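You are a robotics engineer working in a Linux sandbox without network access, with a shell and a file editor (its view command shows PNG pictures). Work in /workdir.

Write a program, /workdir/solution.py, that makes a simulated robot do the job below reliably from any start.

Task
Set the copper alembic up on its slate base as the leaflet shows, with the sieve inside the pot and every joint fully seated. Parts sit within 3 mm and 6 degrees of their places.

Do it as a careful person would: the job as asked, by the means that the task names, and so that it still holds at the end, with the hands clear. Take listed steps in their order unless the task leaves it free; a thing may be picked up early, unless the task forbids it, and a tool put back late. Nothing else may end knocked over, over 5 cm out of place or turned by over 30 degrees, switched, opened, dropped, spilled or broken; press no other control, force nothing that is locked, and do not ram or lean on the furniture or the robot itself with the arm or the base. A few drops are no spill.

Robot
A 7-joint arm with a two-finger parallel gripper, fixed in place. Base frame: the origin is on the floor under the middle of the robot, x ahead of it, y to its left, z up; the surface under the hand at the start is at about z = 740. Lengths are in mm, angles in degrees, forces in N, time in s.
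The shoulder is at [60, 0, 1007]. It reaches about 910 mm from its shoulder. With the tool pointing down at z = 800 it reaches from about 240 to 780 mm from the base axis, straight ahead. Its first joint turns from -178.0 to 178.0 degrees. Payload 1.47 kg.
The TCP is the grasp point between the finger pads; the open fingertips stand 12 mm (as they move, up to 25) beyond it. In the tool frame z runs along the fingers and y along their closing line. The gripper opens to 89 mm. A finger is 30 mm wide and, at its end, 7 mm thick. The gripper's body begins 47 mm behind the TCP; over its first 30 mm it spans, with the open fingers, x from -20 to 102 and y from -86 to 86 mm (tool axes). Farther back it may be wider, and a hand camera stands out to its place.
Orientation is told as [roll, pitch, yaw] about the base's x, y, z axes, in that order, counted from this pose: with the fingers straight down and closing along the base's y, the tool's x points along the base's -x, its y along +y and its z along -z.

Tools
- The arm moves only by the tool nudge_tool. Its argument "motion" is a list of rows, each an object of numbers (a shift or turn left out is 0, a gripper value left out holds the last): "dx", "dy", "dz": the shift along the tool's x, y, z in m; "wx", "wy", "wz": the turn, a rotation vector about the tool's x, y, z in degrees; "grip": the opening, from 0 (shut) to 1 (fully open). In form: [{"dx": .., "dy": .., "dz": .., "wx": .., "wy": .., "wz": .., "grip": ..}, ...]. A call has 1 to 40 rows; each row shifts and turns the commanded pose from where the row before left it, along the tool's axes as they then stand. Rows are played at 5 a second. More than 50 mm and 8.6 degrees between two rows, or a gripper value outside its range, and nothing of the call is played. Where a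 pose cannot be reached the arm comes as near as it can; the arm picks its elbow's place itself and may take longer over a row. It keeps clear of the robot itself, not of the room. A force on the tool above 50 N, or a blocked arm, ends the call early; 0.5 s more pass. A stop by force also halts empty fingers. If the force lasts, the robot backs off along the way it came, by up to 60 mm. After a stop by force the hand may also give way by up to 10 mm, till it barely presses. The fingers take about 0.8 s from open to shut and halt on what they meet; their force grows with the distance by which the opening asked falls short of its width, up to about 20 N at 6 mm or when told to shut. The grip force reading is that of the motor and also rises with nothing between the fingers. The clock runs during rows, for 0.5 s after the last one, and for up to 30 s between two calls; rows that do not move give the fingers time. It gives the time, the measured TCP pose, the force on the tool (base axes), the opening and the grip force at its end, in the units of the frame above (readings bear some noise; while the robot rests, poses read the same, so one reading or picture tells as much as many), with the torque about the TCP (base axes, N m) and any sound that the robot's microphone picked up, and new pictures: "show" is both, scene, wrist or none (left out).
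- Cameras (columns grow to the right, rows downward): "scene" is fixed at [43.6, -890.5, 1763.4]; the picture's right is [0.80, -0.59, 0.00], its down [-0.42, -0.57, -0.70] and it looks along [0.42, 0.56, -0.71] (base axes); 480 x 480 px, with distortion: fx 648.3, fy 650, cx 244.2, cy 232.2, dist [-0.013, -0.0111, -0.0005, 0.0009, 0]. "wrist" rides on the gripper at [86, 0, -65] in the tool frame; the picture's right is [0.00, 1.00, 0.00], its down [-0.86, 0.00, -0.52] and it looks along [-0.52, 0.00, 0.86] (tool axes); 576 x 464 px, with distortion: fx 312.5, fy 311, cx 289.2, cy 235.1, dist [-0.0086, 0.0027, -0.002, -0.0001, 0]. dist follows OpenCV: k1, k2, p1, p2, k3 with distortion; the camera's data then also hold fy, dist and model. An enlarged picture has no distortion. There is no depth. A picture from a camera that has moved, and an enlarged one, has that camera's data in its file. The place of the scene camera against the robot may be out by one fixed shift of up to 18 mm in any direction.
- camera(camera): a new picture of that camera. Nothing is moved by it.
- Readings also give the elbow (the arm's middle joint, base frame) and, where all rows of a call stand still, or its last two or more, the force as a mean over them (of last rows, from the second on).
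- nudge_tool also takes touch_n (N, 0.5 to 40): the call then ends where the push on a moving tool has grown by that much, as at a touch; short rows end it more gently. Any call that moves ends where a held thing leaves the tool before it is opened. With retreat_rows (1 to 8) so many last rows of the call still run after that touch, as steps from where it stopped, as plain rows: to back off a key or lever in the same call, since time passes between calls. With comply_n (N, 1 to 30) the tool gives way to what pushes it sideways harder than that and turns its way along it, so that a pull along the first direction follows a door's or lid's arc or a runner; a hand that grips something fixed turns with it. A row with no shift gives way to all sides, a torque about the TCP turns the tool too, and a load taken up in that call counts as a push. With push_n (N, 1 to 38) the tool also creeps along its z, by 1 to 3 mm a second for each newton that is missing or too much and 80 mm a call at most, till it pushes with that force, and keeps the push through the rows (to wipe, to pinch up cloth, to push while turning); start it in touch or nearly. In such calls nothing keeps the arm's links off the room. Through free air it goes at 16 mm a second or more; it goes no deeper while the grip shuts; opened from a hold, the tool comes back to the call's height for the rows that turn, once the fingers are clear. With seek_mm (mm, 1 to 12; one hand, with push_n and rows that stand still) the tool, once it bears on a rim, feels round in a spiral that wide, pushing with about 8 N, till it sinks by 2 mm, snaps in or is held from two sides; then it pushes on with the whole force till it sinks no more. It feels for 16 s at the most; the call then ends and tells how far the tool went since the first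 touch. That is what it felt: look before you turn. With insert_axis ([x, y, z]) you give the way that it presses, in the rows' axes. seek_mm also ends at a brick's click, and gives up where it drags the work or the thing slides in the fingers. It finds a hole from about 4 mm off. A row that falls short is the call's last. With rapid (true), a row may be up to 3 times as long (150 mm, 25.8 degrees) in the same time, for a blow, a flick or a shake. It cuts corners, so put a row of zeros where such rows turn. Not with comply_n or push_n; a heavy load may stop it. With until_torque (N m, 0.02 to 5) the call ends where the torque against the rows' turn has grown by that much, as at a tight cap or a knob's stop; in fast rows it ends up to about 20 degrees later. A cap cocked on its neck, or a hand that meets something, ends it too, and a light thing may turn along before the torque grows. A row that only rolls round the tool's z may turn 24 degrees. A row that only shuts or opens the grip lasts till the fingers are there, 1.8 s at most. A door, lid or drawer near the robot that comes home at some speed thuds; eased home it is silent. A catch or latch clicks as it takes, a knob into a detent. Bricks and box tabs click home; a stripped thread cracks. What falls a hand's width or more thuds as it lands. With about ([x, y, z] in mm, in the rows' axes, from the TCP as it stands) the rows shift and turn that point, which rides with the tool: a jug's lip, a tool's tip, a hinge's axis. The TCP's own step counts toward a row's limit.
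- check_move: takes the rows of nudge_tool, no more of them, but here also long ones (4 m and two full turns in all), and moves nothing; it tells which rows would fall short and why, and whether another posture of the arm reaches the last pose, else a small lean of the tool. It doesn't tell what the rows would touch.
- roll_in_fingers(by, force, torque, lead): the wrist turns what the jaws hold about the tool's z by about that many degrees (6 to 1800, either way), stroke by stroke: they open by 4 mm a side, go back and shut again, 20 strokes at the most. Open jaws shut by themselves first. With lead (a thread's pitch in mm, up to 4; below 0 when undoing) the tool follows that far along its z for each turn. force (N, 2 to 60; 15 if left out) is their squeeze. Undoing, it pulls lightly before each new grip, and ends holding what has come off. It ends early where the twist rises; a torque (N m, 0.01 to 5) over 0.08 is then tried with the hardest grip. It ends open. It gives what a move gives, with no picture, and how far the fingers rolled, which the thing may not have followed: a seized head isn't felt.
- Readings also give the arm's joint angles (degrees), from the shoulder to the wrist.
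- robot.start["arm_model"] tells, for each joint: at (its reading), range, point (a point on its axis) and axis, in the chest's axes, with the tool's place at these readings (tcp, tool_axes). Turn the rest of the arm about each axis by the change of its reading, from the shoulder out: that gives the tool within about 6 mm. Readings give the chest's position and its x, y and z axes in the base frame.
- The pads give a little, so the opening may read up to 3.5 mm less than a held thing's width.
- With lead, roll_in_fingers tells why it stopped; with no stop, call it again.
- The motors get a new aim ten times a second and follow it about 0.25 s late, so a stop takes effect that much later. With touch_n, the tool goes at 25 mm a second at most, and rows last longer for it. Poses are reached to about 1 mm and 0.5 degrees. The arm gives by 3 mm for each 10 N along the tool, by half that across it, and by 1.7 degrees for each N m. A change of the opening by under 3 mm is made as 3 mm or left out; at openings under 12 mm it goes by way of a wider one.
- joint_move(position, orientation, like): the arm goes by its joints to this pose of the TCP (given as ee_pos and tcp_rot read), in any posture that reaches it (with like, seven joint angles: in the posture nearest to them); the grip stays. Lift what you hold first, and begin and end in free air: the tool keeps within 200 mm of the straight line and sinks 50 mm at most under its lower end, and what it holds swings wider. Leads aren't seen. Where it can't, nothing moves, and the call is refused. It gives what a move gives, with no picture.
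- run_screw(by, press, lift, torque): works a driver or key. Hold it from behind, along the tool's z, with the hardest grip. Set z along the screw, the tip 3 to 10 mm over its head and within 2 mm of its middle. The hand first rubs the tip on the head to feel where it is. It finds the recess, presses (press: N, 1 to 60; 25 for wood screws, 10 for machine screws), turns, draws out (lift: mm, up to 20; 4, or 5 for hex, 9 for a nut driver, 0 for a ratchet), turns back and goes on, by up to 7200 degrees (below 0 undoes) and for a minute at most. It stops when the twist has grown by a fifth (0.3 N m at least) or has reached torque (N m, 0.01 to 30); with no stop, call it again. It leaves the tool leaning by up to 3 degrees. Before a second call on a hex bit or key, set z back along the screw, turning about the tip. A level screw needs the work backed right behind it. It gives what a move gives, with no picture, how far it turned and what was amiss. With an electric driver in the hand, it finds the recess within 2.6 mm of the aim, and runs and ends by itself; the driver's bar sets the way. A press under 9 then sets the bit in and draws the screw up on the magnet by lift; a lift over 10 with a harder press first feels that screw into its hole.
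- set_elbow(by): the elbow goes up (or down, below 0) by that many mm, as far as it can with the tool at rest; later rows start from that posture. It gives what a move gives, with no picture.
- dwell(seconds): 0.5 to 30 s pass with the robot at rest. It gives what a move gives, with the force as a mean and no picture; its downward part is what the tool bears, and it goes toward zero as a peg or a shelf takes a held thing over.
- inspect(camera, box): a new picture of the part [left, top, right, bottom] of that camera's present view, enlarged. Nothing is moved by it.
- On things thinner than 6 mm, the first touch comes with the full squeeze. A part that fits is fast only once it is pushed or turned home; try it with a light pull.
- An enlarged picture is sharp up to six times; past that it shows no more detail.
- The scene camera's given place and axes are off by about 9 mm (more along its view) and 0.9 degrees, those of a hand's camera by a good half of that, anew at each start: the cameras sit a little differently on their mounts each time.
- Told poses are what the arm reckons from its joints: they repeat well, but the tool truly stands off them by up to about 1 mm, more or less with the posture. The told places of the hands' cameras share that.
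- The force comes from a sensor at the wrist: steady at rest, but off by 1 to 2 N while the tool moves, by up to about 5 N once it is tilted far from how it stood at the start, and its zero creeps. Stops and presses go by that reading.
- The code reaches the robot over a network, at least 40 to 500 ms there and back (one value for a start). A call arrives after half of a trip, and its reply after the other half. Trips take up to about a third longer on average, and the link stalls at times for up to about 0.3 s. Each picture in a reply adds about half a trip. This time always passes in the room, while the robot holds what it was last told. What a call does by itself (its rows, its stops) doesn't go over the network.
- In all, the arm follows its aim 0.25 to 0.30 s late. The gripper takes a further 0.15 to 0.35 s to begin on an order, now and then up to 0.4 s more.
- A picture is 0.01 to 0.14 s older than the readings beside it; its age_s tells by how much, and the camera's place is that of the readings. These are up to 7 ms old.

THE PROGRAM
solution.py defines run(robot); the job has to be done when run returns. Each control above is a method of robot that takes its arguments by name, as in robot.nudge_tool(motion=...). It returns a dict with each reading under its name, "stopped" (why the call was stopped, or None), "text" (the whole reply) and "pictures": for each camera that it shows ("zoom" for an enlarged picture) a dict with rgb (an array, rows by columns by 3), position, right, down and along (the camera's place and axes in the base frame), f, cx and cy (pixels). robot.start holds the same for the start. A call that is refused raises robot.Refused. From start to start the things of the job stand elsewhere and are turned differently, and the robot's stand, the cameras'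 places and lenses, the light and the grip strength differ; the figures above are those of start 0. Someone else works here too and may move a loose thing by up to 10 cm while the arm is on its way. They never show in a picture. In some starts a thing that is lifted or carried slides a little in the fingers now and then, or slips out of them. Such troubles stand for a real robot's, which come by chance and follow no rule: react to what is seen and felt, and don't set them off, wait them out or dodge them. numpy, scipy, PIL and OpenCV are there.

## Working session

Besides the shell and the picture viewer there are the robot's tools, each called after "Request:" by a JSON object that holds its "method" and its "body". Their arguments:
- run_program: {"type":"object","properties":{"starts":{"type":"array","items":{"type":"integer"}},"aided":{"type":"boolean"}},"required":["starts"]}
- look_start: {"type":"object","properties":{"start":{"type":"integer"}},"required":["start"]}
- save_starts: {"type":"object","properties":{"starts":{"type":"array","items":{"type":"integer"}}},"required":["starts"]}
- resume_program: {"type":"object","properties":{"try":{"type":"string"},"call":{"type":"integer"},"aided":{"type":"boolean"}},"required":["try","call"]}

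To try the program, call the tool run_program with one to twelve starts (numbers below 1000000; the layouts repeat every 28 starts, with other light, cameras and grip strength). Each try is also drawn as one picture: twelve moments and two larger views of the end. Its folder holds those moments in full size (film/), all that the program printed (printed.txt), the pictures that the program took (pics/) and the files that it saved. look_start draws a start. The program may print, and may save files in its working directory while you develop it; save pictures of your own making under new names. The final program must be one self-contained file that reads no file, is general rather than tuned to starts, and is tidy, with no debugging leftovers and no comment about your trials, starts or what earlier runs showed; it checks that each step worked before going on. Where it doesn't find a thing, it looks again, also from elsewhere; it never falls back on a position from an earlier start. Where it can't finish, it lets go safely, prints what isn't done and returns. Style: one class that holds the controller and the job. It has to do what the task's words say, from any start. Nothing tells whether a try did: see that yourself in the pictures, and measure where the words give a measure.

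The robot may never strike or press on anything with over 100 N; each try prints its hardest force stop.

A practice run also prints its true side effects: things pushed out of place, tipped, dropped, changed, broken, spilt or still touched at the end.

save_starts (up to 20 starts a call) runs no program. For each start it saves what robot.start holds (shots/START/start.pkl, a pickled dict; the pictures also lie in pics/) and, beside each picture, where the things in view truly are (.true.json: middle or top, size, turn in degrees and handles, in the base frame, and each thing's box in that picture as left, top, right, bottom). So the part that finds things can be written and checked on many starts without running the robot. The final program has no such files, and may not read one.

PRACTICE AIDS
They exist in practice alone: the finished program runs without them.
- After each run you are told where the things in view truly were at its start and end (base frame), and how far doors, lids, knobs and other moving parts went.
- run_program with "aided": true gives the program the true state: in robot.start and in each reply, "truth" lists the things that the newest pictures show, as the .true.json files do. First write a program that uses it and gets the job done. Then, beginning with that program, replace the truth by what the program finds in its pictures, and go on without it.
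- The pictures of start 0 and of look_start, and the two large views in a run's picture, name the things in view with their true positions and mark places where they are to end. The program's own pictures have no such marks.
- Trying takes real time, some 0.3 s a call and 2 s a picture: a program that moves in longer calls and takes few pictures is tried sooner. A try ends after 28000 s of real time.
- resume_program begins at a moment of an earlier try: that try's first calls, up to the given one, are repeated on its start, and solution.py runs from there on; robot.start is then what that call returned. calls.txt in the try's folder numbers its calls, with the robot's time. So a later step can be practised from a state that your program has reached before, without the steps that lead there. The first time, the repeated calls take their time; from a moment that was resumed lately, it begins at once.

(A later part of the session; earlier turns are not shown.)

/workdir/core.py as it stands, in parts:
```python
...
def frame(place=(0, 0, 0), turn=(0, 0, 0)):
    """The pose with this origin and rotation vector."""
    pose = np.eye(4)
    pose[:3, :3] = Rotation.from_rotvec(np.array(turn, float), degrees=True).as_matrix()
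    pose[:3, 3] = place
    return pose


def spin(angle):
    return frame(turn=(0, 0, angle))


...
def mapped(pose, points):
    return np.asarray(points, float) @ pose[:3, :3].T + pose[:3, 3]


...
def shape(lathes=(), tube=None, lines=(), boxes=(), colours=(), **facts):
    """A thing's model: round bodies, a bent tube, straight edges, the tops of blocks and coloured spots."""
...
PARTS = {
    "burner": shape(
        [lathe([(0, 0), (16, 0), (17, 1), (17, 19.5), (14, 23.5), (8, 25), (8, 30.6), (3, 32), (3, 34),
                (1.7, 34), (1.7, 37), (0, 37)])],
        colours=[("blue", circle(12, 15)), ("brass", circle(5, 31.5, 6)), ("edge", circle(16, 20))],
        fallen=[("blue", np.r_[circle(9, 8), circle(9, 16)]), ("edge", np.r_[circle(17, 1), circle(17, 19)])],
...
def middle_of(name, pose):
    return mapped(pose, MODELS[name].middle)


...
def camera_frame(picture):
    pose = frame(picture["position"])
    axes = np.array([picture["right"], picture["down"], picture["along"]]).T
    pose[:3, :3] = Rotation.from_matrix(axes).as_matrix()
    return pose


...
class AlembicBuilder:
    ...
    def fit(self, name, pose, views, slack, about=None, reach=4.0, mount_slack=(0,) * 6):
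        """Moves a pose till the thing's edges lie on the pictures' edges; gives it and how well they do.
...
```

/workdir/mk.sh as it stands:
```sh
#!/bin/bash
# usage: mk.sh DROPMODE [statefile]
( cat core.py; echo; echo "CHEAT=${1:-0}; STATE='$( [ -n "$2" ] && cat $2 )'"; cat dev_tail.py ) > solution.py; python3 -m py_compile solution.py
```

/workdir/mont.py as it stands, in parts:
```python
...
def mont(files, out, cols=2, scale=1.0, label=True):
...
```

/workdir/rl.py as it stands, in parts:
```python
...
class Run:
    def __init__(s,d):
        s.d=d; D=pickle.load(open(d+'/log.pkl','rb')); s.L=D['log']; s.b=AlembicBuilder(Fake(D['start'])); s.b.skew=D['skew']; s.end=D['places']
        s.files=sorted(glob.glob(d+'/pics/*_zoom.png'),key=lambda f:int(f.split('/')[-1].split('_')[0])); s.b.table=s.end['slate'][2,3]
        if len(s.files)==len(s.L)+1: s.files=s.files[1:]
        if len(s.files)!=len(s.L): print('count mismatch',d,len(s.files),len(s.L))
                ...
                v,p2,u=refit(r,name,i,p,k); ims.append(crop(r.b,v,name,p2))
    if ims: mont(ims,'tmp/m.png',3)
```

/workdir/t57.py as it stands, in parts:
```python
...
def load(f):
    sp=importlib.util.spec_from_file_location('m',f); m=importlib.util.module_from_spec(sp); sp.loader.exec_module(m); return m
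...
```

Request:
{"method": "run_program", "body": {"starts": [392,394,396,398,400,402,404,406,408,409,410,411], "aided": false}}

```text
start 392: the program ran to its end; ended at 964 s after 540 calls; force stops 0; side effects: none; picture: runs/034_start392/film.png
truly, at the start (base frame, mm): spirit burner middle [546.0, 139.0, 758.0], turned 98.0 degrees; glass receiver middle [436.0, -247.0, 760.0], turned -80.0 degrees; black stove middle [470.0, -88.0, 766.0], turned 48.0 degrees; brass stand middle [709.0, 189.0, 773.0], turned -179.0 degrees; copper pot middle [476.0, 32.0, 774.0], turned 13.0 degrees; plant sieve middle [474.0, -182.0, 756.0], turned -2.0 degrees; copper column middle [610.0, 46.0, 763.0], turned -31.0 degrees; onion dome middle [711.0, 38.0, 769.0], turned 137.0 degrees; cooling bucket middle [479.0, -516.0, 776.0], turned -83.0 degrees; cooling coil middle [475.0, -460.0, 763.0], turned 43.0 degrees; swan neck middle [665.0, -440.0, 803.0], turned -90.0 degrees; dial thermometer middle [710.0, -502.0, 757.0], turned -35.0 degrees; slate alembic base middle [610.0, -190.0, 751.0], turned -90.0 degrees
truly, at the end (base frame, mm): spirit burner middle [610.0, -125.0, 772.0], turned 68.0 degrees; glass receiver middle [610.0, -255.0, 774.0], turned -65.0 degrees; black stove middle [610.0, -125.0, 780.0], turned 48.0 degrees; brass stand middle [610.0, -255.0, 787.0], turned 136.0 degrees; copper pot middle [610.0, -125.0, 833.0], turned -2.0 degrees; copper column middle [610.0, -125.0, 880.0], turned -45.0 degrees; onion dome middle [611.0, -125.0, 922.0], turned 122.0 degrees; cooling bucket middle [609.0, -254.0, 849.0], turned -53.0 degrees; cooling coil middle [609.0, -254.0, 853.0], turned -25.0 degrees; swan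 neck middle [610.0, -190.0, 941.0], turned -91.0 degrees; dial thermometer middle [611.0, -125.0, 982.0], turned -4.0 degrees; slate alembic base middle [610.0, -190.0, 751.0], turned -90.0 degrees; alembic leaflet middle [884.0, -175.0, 873.0], turned -94.0 degrees
The alembic is set up.

start 394: the program ran to its end; ended at 1328 s after 636 calls; force stops 0; side effects: none; picture: runs/034_start394/film.png
truly, at the start (base frame, mm): spirit burner middle [289.0, 340.0, 758.0], turned 116.0 degrees; glass receiver middle [338.0, 239.0, 760.0], turned -143.0 degrees; black stove middle [527.0, 451.0, 766.0], turned 133.0 degrees; brass stand middle [179.0, 760.0, 773.0], turned 98.0 degrees; copper pot middle [151.0, 460.0, 774.0], turned 13.0 degrees; plant sieve middle [279.0, 503.0, 756.0], turned -140.0 degrees; copper column middle [365.0, 573.0, 763.0], turned -163.0 degrees; onion dome middle [216.0, 580.0, 769.0], turned 101.0 degrees; cooling bucket middle [522.0, 67.0, 776.0], turned -7.0 degrees; cooling coil middle [680.0, 294.0, 763.0], turned -105.0 degrees; swan neck middle [640.0, 230.0, 803.0], turned -45.0 degrees; dial thermometer middle [503.0, 165.0, 757.0], turned 171.0 degrees; blue capped bottle middle [-3.0, 597.0, 777.0], turned -45.0 degrees; orange capped bottle middle [-48.0, 641.0, 777.0], turned -45.0 degrees; pink capped bottle middle [42.0, 642.0, 777.0], turned -45.0 degrees; black capped bottle middle [-2.0, 687.0, 777.0], turned -45.0 degrees
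truly, at the end (base frame, mm): spirit burner middle [378.0, 414.0, 772.0], turned 116.0 degrees; glass receiver middle [470.0, 321.0, 774.0], turned -143.0 degrees; black stove middle [378.0, 413.0, 780.0], turned 133.0 degrees; brass stand middle [470.0, 321.0, 787.0], turned 86.0 degrees; copper pot middle [378.0, 414.0, 833.0], turned -17.0 degrees; copper column middle [379.0, 414.0, 880.0], turned -177.0 degrees; onion dome middle [379.0, 414.0, 922.0], turned 72.0 degrees; cooling bucket middle [470.0, 322.0, 849.0], turned 22.0 degrees; cooling coil middle [470.0, 322.0, 853.0], turned -135.0 degrees; swan neck middle [424.0, 368.0, 941.0], turned -45.0 degrees; dial thermometer middle [378.0, 414.0, 982.0], turned -161.0 degrees; slate alembic base middle [424.0, 368.0, 751.0], turned -45.0 degrees; alembic leaflet middle [596.0, 646.0, 873.0], turned -45.0 degrees
The alembic is set up.

start 396: the program ran to its end; ended at 1166 s after 578 calls; force stops 0; side effects: none; picture: runs/034_start396/film.png
truly, at the start (base frame, mm): spirit burner middle [656.0, 286.0, 758.0], turned -147.0 degrees; glass receiver middle [370.0, -242.0, 760.0], turned -74.0 degrees; black stove middle [633.0, -97.0, 766.0], turned 147.0 degrees; brass stand middle [491.0, 273.0, 773.0], turned -117.0 degrees; copper pot middle [501.0, 126.0, 774.0], turned -85.0 degrees; plant sieve middle [390.0, -85.0, 756.0], turned 101.0 degrees; copper column middle [380.0, 143.0, 763.0], turned -4.0 degrees; onion dome middle [385.0, 61.0, 769.0], turned 174.0 degrees; cooling bucket middle [389.0, -364.0, 776.0], turned -141.0 degrees; cooling coil middle [650.0, -316.0, 763.0], turned 9.0 degrees; swan neck middle [565.0, -340.0, 803.0], turned -90.0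 degrees; dial thermometer middle [395.0, -179.0, 757.0], turned 43.0 degrees; slate alembic base middle [510.0, -90.0, 751.0], turned -90.0 degrees
truly, at the end (base frame, mm): spirit burner middle [510.0, -25.0, 772.0], turned -177.0 degrees; glass receiver middle [510.0, -155.0, 774.0], turned -58.0 degrees; black stove middle [510.0, -25.0, 780.0], turned 147.0 degrees; brass stand middle [510.0, -156.0, 787.0], turned -162.0 degrees; copper pot middle [510.0, -25.0, 833.0], turned -100.0 degrees; copper column middle [510.0, -26.0, 880.0], turned -34.0 degrees; onion dome middle [510.0, -25.0, 922.0], turned 159.0 degrees; cooling bucket middle [510.0, -155.0, 849.0], turned -111.0 degrees; cooling coil middle [509.0, -155.0, 853.0], turned 167.0 degrees; swan neck middle [510.0, -90.0, 941.0], turned -90.0 degrees; dial thermometer middle [510.0, -25.0, 982.0], turned 73.0 degrees; slate alembic base middle [510.0, -90.0, 751.0], turned -90.0 degrees; alembic leaflet middle [827.0, -153.0, 873.0], turned -91.0 degrees
The alembic is set up.

start 398: the program ran to its end; ended at 1009 s after 521 calls; force stops 0; side effects: none; picture: runs/034_start398/film.png
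truly, at the start (base frame, mm): spirit burner middle [397.0, 430.0, 758.0], turned 33.0 degrees; glass receiver middle [610.0, -48.0, 760.0], turned -121.0 degrees; black stove middle [320.0, 305.0, 766.0], turned -60.0 degrees; brass stand middle [279.0, 448.0, 773.0], turned -1.0 degrees; copper pot middle [276.0, 661.0, 774.0], turned -151.0 degrees; plant sieve middle [520.0, 437.0, 756.0], turned -164.0 degrees; copper column middle [648.0, 342.0, 763.0], turned 46.0 degrees; onion dome middle [188.0, 487.0, 769.0], turned 118.0 degrees; cooling bucket middle [663.0, 1.0, 776.0], turned -61.0 degrees; cooling coil middle [531.0, 34.0, 763.0], turned -3.0 degrees; swan neck middle [711.0, 159.0, 803.0], turned -45.0 degrees; dial thermometer middle [681.0, 272.0, 757.0], turned -87.0 degrees; blue capped bottle middle [68.0, 526.0, 777.0], turned -45.0 degrees; pink capped bottle middle [113.0, 571.0, 777.0], turned -45.0 degrees; slate alembic base middle [495.0, 297.0, 751.0], turned -45.0 degrees; coffee bean jar middle [152.0, 647.0, 760.0], turned -45.0 degrees
truly, at the end (base frame, mm): spirit burner middle [449.0, 343.0, 772.0], turned 18.0 degrees; glass receiver middle [541.0, 252.0, 774.0], turned -92.0 degrees; black stove middle [449.0, 343.0, 780.0], turned -75.0 degrees; brass stand middle [542.0, 251.0, 787.0], turned -46.0 degrees; copper pot middle [450.0, 343.0, 833.0], turned 179.0 degrees; copper column middle [450.0, 343.0, 880.0], turned 61.0 degrees; onion dome middle [449.0, 343.0, 922.0], turned 88.0 degrees; cooling bucket middle [542.0, 252.0, 849.0], turned -31.0 degrees; cooling coil middle [541.0, 252.0, 853.0], turned -162.0 degrees; swan neck middle [495.0, 297.0, 941.0], turned -45.0 degrees; dial thermometer middle [450.0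, 343.0, 982.0], turned -72.0 degrees; slate alembic base middle [495.0, 297.0, 751.0], turned -45.0 degrees; alembic leaflet middle [720.0, 506.0, 873.0], turned -47.0 degrees
The alembic is set up.

start 400: the program ran to its end; ended at 935 s after 524 calls; force stops 0; side effects: none; picture: runs/034_start400/film.png
truly, at the start (base frame, mm): spirit burner middle [265.0, 323.0, 758.0], turned 168.0 degrees; glass receiver middle [523.0, 114.0, 760.0], turned 69.0 degrees; black stove middle [127.0, 444.0, 766.0], turned 129.0 degrees; brass stand middle [188.0, 714.0, 773.0], turned -160.0 degrees; copper pot middle [216.0, 502.0, 774.0], turned -114.0 degrees; plant sieve middle [538.0, 460.0, 756.0], turned -123.0 degrees; copper column middle [294.0, 610.0, 763.0], turned 15.0 degrees; onion dome middle [449.0, 559.0, 769.0], turned 152.0 degrees; cooling bucket middle [392.0, 180.0, 776.0], turned 107.0 degrees; cooling coil middle [657.0, 322.0, 763.0], turned -178.0 degrees; swan neck middle [640.0, 230.0, 803.0], turned -45.0 degrees; dial thermometer middle [727.0, 217.0, 757.0], turned 22.0 degrees; slate alembic base middle [424.0, 368.0, 751.0], turned -45.0 degrees
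truly, at the end (base frame, mm): spirit burner middle [378.0, 414.0, 772.0], turned 168.0 degrees; glass receiver middle [470.0, 322.0, 774.0], turned 99.0 degrees; black stove middle [378.0, 414.0, 780.0], turned 99.0 degrees; brass stand middle [470.0, 322.0, 787.0], turned 153.0 degrees; copper pot middle [378.0, 414.0, 833.0], turned -144.0 degrees; copper column middle [378.0, 414.0, 880.0], turned 2.0 degrees; onion dome middle [378.0, 414.0, 922.0], turned 152.0 degrees; cooling bucket middle [470.0, 322.0, 849.0], turned 121.0 degrees; cooling coil middle [469.0, 322.0, 853.0], turned -149.0 degrees; swan neck middle [424.0, 368.0, 941.0], turned -45.0 degrees; dial thermometer middle [378.0, 414.0, 982.0], turned 52.0 degrees; slate alembic base middle [424.0, 368.0, 751.0], turned -45.0 degrees; alembic leaflet middle [571.0, 661.0, 873.0], turned -45.0 degrees
The alembic is set up.

start 402: the program ran to its end; ended at 1560 s after 658 calls; force stops 0; side effects: none; picture: runs/034_start402/film.png
truly, at the start (base frame, mm): spirit burner middle [292.0, 619.0, 758.0], turned -36.0 degrees; glass receiver middle [574.0, 129.0, 760.0], turned 143.0 degrees; black stove middle [401.0, 291.0, 766.0], turned 110.0 degrees; brass stand middle [221.0, 666.0, 773.0], turned -141.0 degrees; copper pot middle [312.0, 765.0, 774.0], turned -60.0 degrees; plant sieve middle [579.0, 39.0, 756.0], turned -2.0 degrees; copper column middle [278.0, 527.0, 763.0], turned 92.0 degrees; onion dome middle [417.0, 575.0, 769.0], turned 170.0 degrees; cooling bucket middle [510.0, 164.0, 776.0], turned 114.0 degrees; cooling coil middle [619.0, 54.0, 763.0], turned -25.0 degrees; swan neck middle [711.0, 230.0, 803.0], turned -45.0 degrees; dial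 thermometer middle [576.0, 433.0, 757.0], turned -153.0 degrees; slate alembic base middle [495.0, 368.0, 751.0], turned -45.0 degrees; alembic leaflet middle [687.0, 612.0, 873.0], turned -39.0 degrees
truly, at the end (base frame, mm): spirit burner middle [449.0, 414.0, 772.0], turned -51.0 degrees; glass receiver middle [541.0, 322.0, 774.0], turned -172.0 degrees; black stove middle [449.0, 414.0, 780.0], turned 110.0 degrees; brass stand middle [541.0, 322.0, 787.0], turned 174.0 degrees; copper pot middle [449.0, 414.0, 833.0], turned -89.0 degrees; copper column middle [448.0, 413.0, 880.0], turned 59.0 degrees; onion dome middle [448.0, 413.0, 922.0], turned -70.0 degrees; cooling bucket middle [541.0, 322.0, 849.0], turned 135.0 degrees; cooling coil middle [541.0, 322.0, 853.0], turned 117.0 degrees; swan neck middle [495.0, 368.0, 941.0], turned -44.0 degrees; dial thermometer middle [448.0, 414.0, 982.0], turned -138.0 degrees; slate alembic base middle [495.0, 368.0, 751.0], turned -45.0 degrees; alembic leaflet middle [687.0, 612.0, 873.0], turned -39.0 degrees
The alembic is set up.

start 404: the program ran to its end; ended at 1041 s after 531 calls; force stops 0; side effects: none; picture: runs/034_start404/film.png
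truly, at the start (base frame, mm): spirit burner middle [192.0, 668.0, 758.0], turned 142.0 degrees; glass receiver middle [557.0, 415.0, 760.0], turned -175.0 degrees; black stove middle [355.0, 280.0, 766.0], turned -38.0 degrees; brass stand middle [136.0, 602.0, 773.0], turned -105.0 degrees; copper pot middle [92.0, 471.0, 774.0], turned -166.0 degrees; plant sieve middle [216.0, 426.0, 756.0], turned 63.0 degrees; copper column middle [244.0, 346.0, 763.0], turned -59.0 degrees; onion dome middle [276.0, 614.0, 769.0], turned 44.0 degrees; cooling bucket middle [531.0, 80.0, 776.0], turned 87.0 degrees; cooling coil middle [397.0, 210.0, 763.0], turned 118.0 degrees; swan neck middle [605.0, 265.0, 803.0], turned -45.0 degrees; dial thermometer middle [486.0, 498.0, 757.0], turned 78.0 degrees; blue capped bottle middle [-38.0, 632.0, 777.0], turned -45.0 degrees; pink capped bottle middle [7.0, 677.0, 777.0], turned -45.0 degrees; orange capped bottle middle [-83.0, 677.0, 777.0], turned -45.0 degrees; black capped bottle middle [-38.0, 722.0, 777.0], turned -45.0 degrees
truly, at the end (base frame, mm): spirit burner middle [343.0, 449.0, 772.0], turned 127.0 degrees; glass receiver middle [435.0, 357.0, 774.0], turned -175.0 degrees; black stove middle [344.0, 449.0, 780.0], turned -23.0 degrees; brass stand middle [435.0, 358.0, 787.0], turned -151.0 degrees; copper pot middle [344.0, 449.0, 833.0], turned 164.0 degrees; copper column middle [344.0, 449.0, 880.0], turned -59.0 degrees; onion dome middle [344.0, 450.0, 922.0], turned 30.0 degrees; cooling bucket middle [435.0, 358.0, 849.0], turned 117.0 degrees; cooling coil middle [435.0, 358.0, 853.0], turned -159.0 degrees; swan neck middle [389.0, 404.0, 941.0], turned -45.0 degrees; dial thermometer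 middle [343.0, 450.0, 982.0], turned 78.0 degrees; slate alembic base middle [389.0, 403.0, 751.0], turned -45.0 degrees; alembic leaflet middle [558.0, 670.0, 873.0], turned -35.0 degrees
The alembic is set up.

start 406: the program ran to its end; ended at 1531 s after 695 calls; force stops 0; side effects: none; picture: runs/034_start406/film.png
truly, at the start (base frame, mm): spirit burner middle [601.0, 311.0, 758.0], turned -129.0 degrees; glass receiver middle [716.0, -127.0, 760.0], turned 6.0 degrees; black stove middle [450.0, -57.0, 766.0], turned -1.0 degrees; brass stand middle [442.0, 193.0, 773.0], turned 82.0 degrees; copper pot middle [507.0, 407.0, 774.0], turned 4.0 degrees; plant sieve middle [682.0, -21.0, 756.0], turned 105.0 degrees; copper column middle [529.0, 280.0, 763.0], turned -119.0 degrees; onion dome middle [688.0, 416.0, 769.0], turned -175.0 degrees; cooling bucket middle [471.0, -192.0, 776.0], turned 0.0 degrees; cooling coil middle [686.0, -279.0, 763.0], turned 176.0 degrees; swan neck middle [615.0, -190.0, 803.0], turned -90.0 degrees; dial thermometer middle [380.0, 77.0, 757.0], turned -135.0 degrees; blue capped bottle middle [420.0, 524.0, 777.0], turned -90.0 degrees; pink capped bottle middle [484.0, 524.0, 777.0], turned -90.0 degrees; slate alembic base middle [560.0, 60.0, 751.0], turned -90.0 degrees; orange capped bottle middle [420.0, 587.0, 777.0], turned -90.0 degrees
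truly, at the end (base frame, mm): spirit burner middle [561.0, 125.0, 772.0], turned -143.0 degrees; glass receiver middle [561.0, -6.0, 774.0], turned 21.0 degrees; black stove middle [561.0, 125.0, 780.0], turned 14.0 degrees; brass stand middle [561.0, -5.0, 787.0], turned 52.0 degrees; copper pot middle [561.0, 125.0, 833.0], turned -25.0 degrees; copper column middle [561.0, 125.0, 880.0], turned -133.0 degrees; onion dome middle [561.0, 125.0, 922.0], turned 171.0 degrees; cooling bucket middle [561.0, -5.0, 849.0], turned 30.0 degrees; cooling coil middle [561.0, -5.0, 853.0], turned 167.0 degrees; swan neck middle [561.0, 60.0, 941.0], turned -90.0 degrees; dial thermometer middle [561.0, 124.0, 982.0], turned -134.0 degrees; slate alembic base middle [560.0, 60.0, 751.0], turned -90.0 degrees; alembic leaflet middle [882.0, 78.0, 873.0], turned -94.0 degrees
The alembic is set up.

start 408: the program ran to its end; ended at 1411 s after 695 calls; force stops 0; side effects: none; picture: runs/034_start408/film.png
truly, at the start (base frame, mm): spirit burner middle [94.0, 449.0, 758.0], turned 82.0 degrees; glass receiver middle [509.0, 52.0, 760.0], turned 177.0 degrees; black stove middle [163.0, 490.0, 766.0], turned 55.0 degrees; brass stand middle [285.0, 265.0, 773.0], turned 67.0 degrees; copper pot middle [283.0, 439.0, 774.0], turned 77.0 degrees; plant sieve middle [677.0, 239.0, 756.0], turned 34.0 degrees; copper column middle [345.0, 587.0, 763.0], turned 111.0 degrees; onion dome middle [492.0, 423.0, 769.0], turned -138.0 degrees; cooling bucket middle [584.0, -14.0, 776.0], turned -144.0 degrees; cooling coil middle [369.0, 172.0, 763.0], turned 15.0 degrees; swan neck middle [675.0, 124.0, 803.0], turned -45.0 degrees; dial thermometer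 middle [489.0, -22.0, 757.0], turned -168.0 degrees; blue capped bottle middle [32.0, 491.0, 777.0], turned -45.0 degrees; pink capped bottle middle [78.0, 536.0, 777.0], turned -45.0 degrees; orange capped bottle middle [-12.0, 535.0, 777.0], turned -45.0 degrees; black capped bottle middle [33.0, 581.0, 777.0], turned -45.0 degrees
truly, at the end (base frame, mm): spirit burner middle [414.0, 307.0, 772.0], turned -81.0 degrees; glass receiver middle [506.0, 215.0, 774.0], turned -169.0 degrees; black stove middle [413.0, 308.0, 780.0], turned 67.0 degrees; brass stand middle [506.0, 216.0, 787.0], turned 37.0 degrees; copper pot middle [414.0, 308.0, 833.0], turned 47.0 degrees; copper column middle [414.0, 308.0, 880.0], turned 81.0 degrees; onion dome middle [414.0, 308.0, 922.0], turned -138.0 degrees; cooling bucket middle [505.0, 217.0, 849.0], turned -114.0 degrees; cooling coil middle [505.0, 217.0, 853.0], turned -154.0 degrees; swan neck middle [459.0, 262.0, 941.0], turned -45.0 degrees; dial thermometer middle [413.0, 309.0, 982.0], turned -128.0 degrees; slate alembic base middle [460.0, 262.0, 751.0], turned -45.0 degrees; alembic leaflet middle [651.0, 482.0, 873.0], turned -44.0 degrees
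The alembic is set up.

start 409: the program ran to its end; ended at 1151 s after 540 calls; force stops 0; side effects: none; picture: runs/034_start409/film.png
truly, at the start (base frame, mm): spirit burner middle [235.0, 458.0, 758.0], turned 22.0 degrees; glass receiver middle [563.0, 139.0, 760.0], turned 163.0 degrees; black stove middle [249.0, 601.0, 766.0], turned -178.0 degrees; brass stand middle [358.0, 474.0, 773.0], turned 163.0 degrees; copper pot middle [280.0, 389.0, 774.0], turned -45.0 degrees; plant sieve middle [393.0, 324.0, 756.0], turned -50.0 degrees; copper column middle [420.0, 534.0, 763.0], turned 162.0 degrees; onion dome middle [345.0, 655.0, 769.0], turned 27.0 degrees; cooling bucket middle [635.0, 90.0, 776.0], turned -160.0 degrees; cooling coil middle [512.0, 200.0, 763.0], turned -26.0 degrees; swan neck middle [746.0, 195.0, 803.0], turned -45.0 degrees; dial thermometer middle [611.0, -4.0, 757.0], turned 126.0 degrees; blue capped bottle middle [103.0, 561.0, 777.0], turned -45.0 degrees; pink capped bottle middle [148.0, 607.0, 777.0], turned -45.0 degrees; orange capped bottle middle [59.0, 606.0, 777.0], turned -45.0 degrees; black capped bottle middle [104.0, 651.0, 777.0], turned -45.0 degrees
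truly, at the end (base frame, mm): spirit burner middle [484.0, 379.0, 772.0], turned -8.0 degrees; glass receiver middle [576.0, 287.0, 774.0], turned 172.0 degrees; black stove middle [485.0, 378.0, 780.0], turned 152.0 degrees; brass stand middle [577.0, 286.0, 787.0], turned 131.0 degrees; copper pot middle [485.0, 378.0, 833.0], turned -60.0 degrees; copper column middle [485.0, 379.0, 880.0], turned 147.0 degrees; onion dome middle [484.0, 379.0, 922.0], turned -3.0 degrees; cooling bucket middle [576.0, 287.0, 849.0], turned -145.0 degrees; cooling coil middle [576.0, 287.0, 853.0], turned -163.0 degrees; swan neck middle [531.0, 333.0, 941.0], turned -45.0 degrees; dial thermometer middle [485.0, 379.0, 982.0], turned 170.0 degrees; slate alembic base middle [530.0, 332.0, 751.0], turned -45.0 degrees; alembic leaflet middle [691.0, 603.0, 873.0], turned -37.0 degrees
The alembic is set up.

start 410: the program ran to its end; ended at 974 s after 532 calls; force stops 0; side effects: none; picture: runs/034_start410/film.png
truly, at the start (base frame, mm): spirit burner middle [283.0, 675.0, 758.0], turned -11.0 degrees; glass receiver middle [518.0, 215.0, 760.0], turned 4.0 degrees; black stove middle [307.0, 546.0, 766.0], turned 151.0 degrees; brass stand middle [271.0, 787.0, 773.0], turned 159.0 degrees; copper pot middle [89.0, 560.0, 774.0], turned 125.0 degrees; plant sieve middle [395.0, 318.0, 756.0], turned 38.0 degrees; copper column middle [295.0, 348.0, 763.0], turned 55.0 degrees; onion dome middle [429.0, 593.0, 769.0], turned -116.0 degrees; cooling bucket middle [763.0, 334.0, 776.0], turned 164.0 degrees; cooling coil middle [659.0, 200.0, 800.0], turned -45.0 degrees; swan neck middle [675.0, 265.0, 803.0], turned -45.0 degrees;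 dial thermometer middle [573.0, 144.0, 757.0], turned -161.0 degrees; slate alembic base middle [460.0, 403.0, 751.0], turned -45.0 degrees
truly, at the end (base frame, mm): spirit burner middle [414.0, 450.0, 772.0], turned -41.0 degrees; glass receiver middle [506.0, 357.0, 774.0], turned 22.0 degrees; black stove middle [414.0, 449.0, 780.0], turned 136.0 degrees; brass stand middle [505.0, 357.0, 787.0], turned 99.0 degrees; copper pot middle [413.0, 449.0, 833.0], turned 80.0 degrees; copper column middle [413.0, 449.0, 880.0], turned 55.0 degrees; onion dome middle [413.0, 450.0, 922.0], turned -117.0 degrees; cooling bucket middle [505.0, 357.0, 849.0], turned -166.0 degrees; cooling coil middle [505.0, 357.0, 853.0], turned -22.0 degrees; swan neck middle [459.0, 403.0, 941.0], turned -46.0 degrees; dial thermometer middle [414.0, 450.0, 982.0], turned -116.0 degrees; slate alembic base middle [460.0, 403.0, 751.0], turned -45.0 degrees; alembic leaflet middle [642.0, 611.0, 873.0], turned -43.0 degrees
The alembic is set up.

start 411: the program ran to its end; ended at 1043 s after 521 calls; force stops 0; side effects: none; picture: runs/034_start411/film.png
truly, at the start (base frame, mm): spirit burner middle [240.0, 646.0, 758.0], turned -2.0 degrees; glass receiver middle [572.0, 113.0, 760.0], turned 77.0 degrees; black stove middle [180.0, 421.0, 766.0], turned 7.0 degrees; brass stand middle [169.0, 716.0, 773.0], turned -176.0 degrees; copper pot middle [103.0, 521.0, 774.0], turned 128.0 degrees; plant sieve middle [485.0, 231.0, 756.0], turned -65.0 degrees; copper column middle [70.0, 622.0, 763.0], turned 34.0 degrees; onion dome middle [368.0, 587.0, 769.0], turned -25.0 degrees; cooling bucket middle [456.0, 154.0, 776.0], turned 27.0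 degrees; cooling coil middle [335.0, 269.0, 763.0], turned 150.0 degrees; swan neck middle [605.0, 265.0, 803.0], turned -45.0 degrees; dial thermometer middle [533.0, 389.0, 757.0], turned -173.0 degrees; slate alembic base middle [389.0, 403.0, 751.0], turned -45.0 degrees; alembic leaflet middle [627.0, 583.0, 873.0], turned -44.0 degrees
truly, at the end (base frame, mm): spirit burner middle [343.0, 450.0, 772.0], turned -17.0 degrees; glass receiver middle [435.0, 358.0, 774.0], turned 107.0 degrees; black stove middle [343.0, 449.0, 780.0], turned -7.0 degrees; brass stand middle [435.0, 358.0, 787.0], turned 139.0 degrees; copper pot middle [343.0, 449.0, 833.0], turned 98.0 degrees; copper column middle [342.0, 449.0, 880.0], turned 19.0 degrees; onion dome middle [342.0, 449.0, 922.0], turned -25.0 degrees; cooling bucket middle [435.0, 358.0, 849.0], turned 57.0 degrees; cooling coil middle [434.0, 359.0, 853.0], turned -158.0 degrees; swan neck middle [388.0, 404.0, 941.0], turned -44.0 degrees; dial thermometer middle [342.0, 449.0, 982.0], turned -158.0 degrees; slate alembic base middle [389.0, 403.0, 751.0], turned -45.0 degrees; alembic leaflet middle [627.0, 583.0, 873.0], turned -44.0 degrees
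The alembic is set up.
```

```bash
cd /workdir; ls runs/034_start402 | head; head -c 600 runs/034_start402/calls.txt; echo; tail -3 runs/034_start402/calls.txt | cut -c1-300; cat runs/034_start402/printed.txt; ls runs/034_start402/pics | tail -4; ls runs/034_start402/film; for d in runs/034_*; do echo $d $(grep -c "left the tool" $d/calls.txt) $(grep -ci "limit" $d/calls.txt); done
```

```text
calls.txt
film
film.png
pics
printed.txt
solution.py
1 3.6 s joint_move
2 6.1 s nudge_tool
3 7.9 s nudge_tool
4 8.2 s inspect
5 12.1 s nudge_tool
6 13.8 s nudge_tool
7 14.2 s inspect
8 16.9 s nudge_tool
9 18.6 s nudge_tool
10 19.0 s inspect
11 23.1 s nudge_tool
12 24.6 s joint_move
13 26.3 s nudge_tool
14 26.7 s inspect
15 30.8 s nudge_tool
16 32.4 s joint_move
17 34.1 s nudge_tool
18 34.5 s inspect
19 40.9 s nudge_tool
20 42.3 s joint_move
21 44.0 s nudge_tool
22 44.4 s inspect
23 48.6 s nudge_tool
24 50.1 s joint_move
25 51.8 s nudge_tool
26 52.2 s inspect
27 56.1 s nudge_tool
28 57.8 s nudge_tool
29 58.2 s inspect
30 62.2 s nudge_tool
31 63.6
656 1557.3 s joint_move
657 1559.0 s nudge_tool
658 1559.4 s inspect
The alembic is set up.
712_zoom.json
712_zoom.png
716_zoom.json
716_zoom.png
00_0s.png
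01_41s.png
02_87s.png
03_142s.png
04_248s.png
05_360s.png
06_500s.png
07_710s.png
08_929s.png
09_1148s.png
10_1343s.png
11_1560s.png
runs/034_start392 0 0
runs/034_start394 0 0
runs/034_start396 0 0
runs/034_start398 0 0
runs/034_start400 0 0
runs/034_start402 0 0
runs/034_start404 0 0
runs/034_start406 0 0
runs/034_start408 0 0
runs/034_start409 0 0
runs/034_start410 0 0
runs/034_start411 0 0
```

```bash
cd /workdir && cat runs/034_start402/pics/716_zoom.json | head -c 600; echo; cat mont.py; cat > chk.py <<'EOF'
"""for un-aided runs: long dwells (lost loads) and the best picture of the sieve on its seat"""
import sys,json
from rl import *
SL={0:(610,-190,-90),2:(424,368,-45),4:(510,-90,-90),6:(495,297,-45),8:(424,368,-45),10:(495,368,-45),12:(389,403,-45),14:(560,60,-90),16:(460,262,-45),17:(530,332,-45),18:(460,403,-45),19:(389,403,-45),
20:(601,332,-45),21:(460,332,-45),22:(424,297,-45),23:(566,156,-45),24:(495,368,-45),25:(530,332,-45),26:(460,260,-90),27:(495,297,-45),1:(530,332,-45)}
b=Run('runs/033_start300').b; b.held=None; b.skew=np.eye(4); b.opening=88.9; ims=[]
for d in sorted(glob.glob('runs/%s_*'%sys.argv[1])):
    C=[l.split() for l in open(d+'/calls.txt')]; T=[float(c[1]) for c in C]
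    lost=[int(c[0]) for i,c in enumerate(C) if c[3]=='dwell' and T[i]-T[i-1]>1.45]
    x,y,a=SL[int(d.split('start')[1])%28]; seat=frame((x,y,740))@spin(a)@frame(PARTS['sieve'].seat); b.places={'pot':frame((x,y,740))@spin(a)@frame(PARTS['pot'].seat)}
    best=(0,None)
    for f in sorted(glob.glob(d+'/pics/*_zoom.png')):
        J=json.load(open(f[:-3]+'json')); J=J.get('camera',J) if 'position' not in J else J
        loc=mapped(inv(camera_frame(J)),middle_of('sieve',seat)); w=J['f']*loc[:2]/loc[2]+[J['cx'],J['cy']]
        if loc[2]<50 or J['f']/loc[2]<3 or not (60<w[0]<700 and 60<w[1]<600): continue
        J['rgb']=cv2.imread(f)[...,::-1].copy()
        v=Record(told=camera_frame(J),focal=J['f'],centre=np.array([J['cx'],J['cy']]),load=None,clear=np.ones(J['rgb'].shape[:2],np.float32),image=cv2.GaussianBlur(np.log(J['rgb'].astype(np.float32)+25),(0,0),1.0))
        p,u=b.fit('sieve',seat,[v],(4,4,1,0,0,0),reach=8)
        if u>best[0]: best=(u,f,J['rgb'])
    print(d[5:],'calls',len(C),'long dwells',lost,'sieve %.2f'%best[0],best[1][-12:],flush=True)
    im=cv2.resize(best[2][...,::-1],(288,232)).copy(); cv2.putText(im,d[-3:],(3,14),0,0.5,(255,0,0),2); ims.append(im)
mont(ims,'tmp/m.png',4)
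EOF
OMP_NUM_THREADS=1 python3 chk.py 034
```

```text
{"position": [414.2, 481.0, 1167.0], "right": [0.8021, 0.5972, -0.0002], "down": [0.4816, -0.6466, 0.5916], "along": [0.3531, -0.4746, -0.8063], "f": 847.7, "cx": 302.0, "cy": 365.1, "age_s": 0.119}
import sys, cv2, numpy as np
def mont(files, out, cols=2, scale=1.0, label=True):
    ims=[]
    for f in files:
        im=cv2.imread(f) if isinstance(f,str) else f
        im=cv2.resize(im,None,fx=scale,fy=scale,interpolation=cv2.INTER_AREA if scale<1 else cv2.INTER_CUBIC)
        if label and isinstance(f,str): cv2.putText(im,'/'.join(f.split('/')[-3:]).replace('pics/','')[-28:],(2,12),0,0.4,(0,255,255),1)
        ims.append(im)
    h=max(i.shape[0] for i in ims); w=max(i.shape[1] for i in ims)
    rows=(len(ims)+cols-1)//cols
    M=np.zeros((rows*h,cols*w,3),np.uint8)
    for k,i in enumerate(ims):
        M[k//cols*h:k//cols*h+i.shape[0],k%cols*w:k%cols*w+i.shape[1]]=i
    cv2.imwrite(out,M)
if __name__=='__main__':
    mont(sys.argv[4:],sys.argv[1],int(sys.argv[2]),float(sys.argv[3]))
034_start392 calls 540 long dwells [] sieve 0.69 450_zoom.png
034_start394 calls 636 long dwells [] sieve 0.64 536_zoom.png
034_start396 calls 578 long dwells [] sieve 0.68 495_zoom.png
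034_start398 calls 521 long dwells [] sieve 0.77 431_zoom.png
034_start400 calls 524 long dwells [] sieve 0.58 440_zoom.png
034_start402 calls 658 long dwells [250] sieve 0.58 512_zoom.png
034_start404 calls 531 long dwells [] sieve 0.68 445_zoom.png
034_start406 calls 695 long dwells [] sieve 0.51 605_zoom.png
034_start408 calls 695 long dwells [184, 327] sieve 0.45 611_zoom.png
034_start409 calls 540 long dwells [] sieve 0.47 422_zoom.png
034_start410 calls 532 long dwells [] sieve 0.45 415_zoom.png
034_start411 calls 520 long dwells [] sieve 0.59 367_zoom.png
```

View /workdir/tmp/m.png

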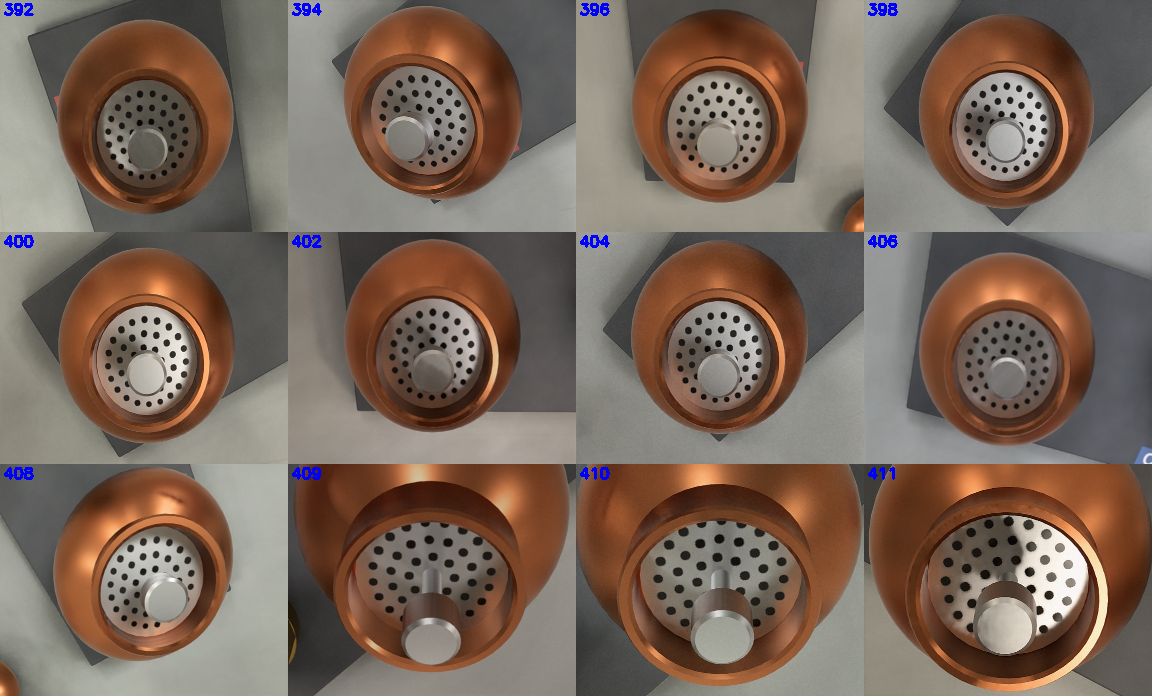

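```bash
cd /workdir && ./mk.sh 4
```

```text
(no output)
```

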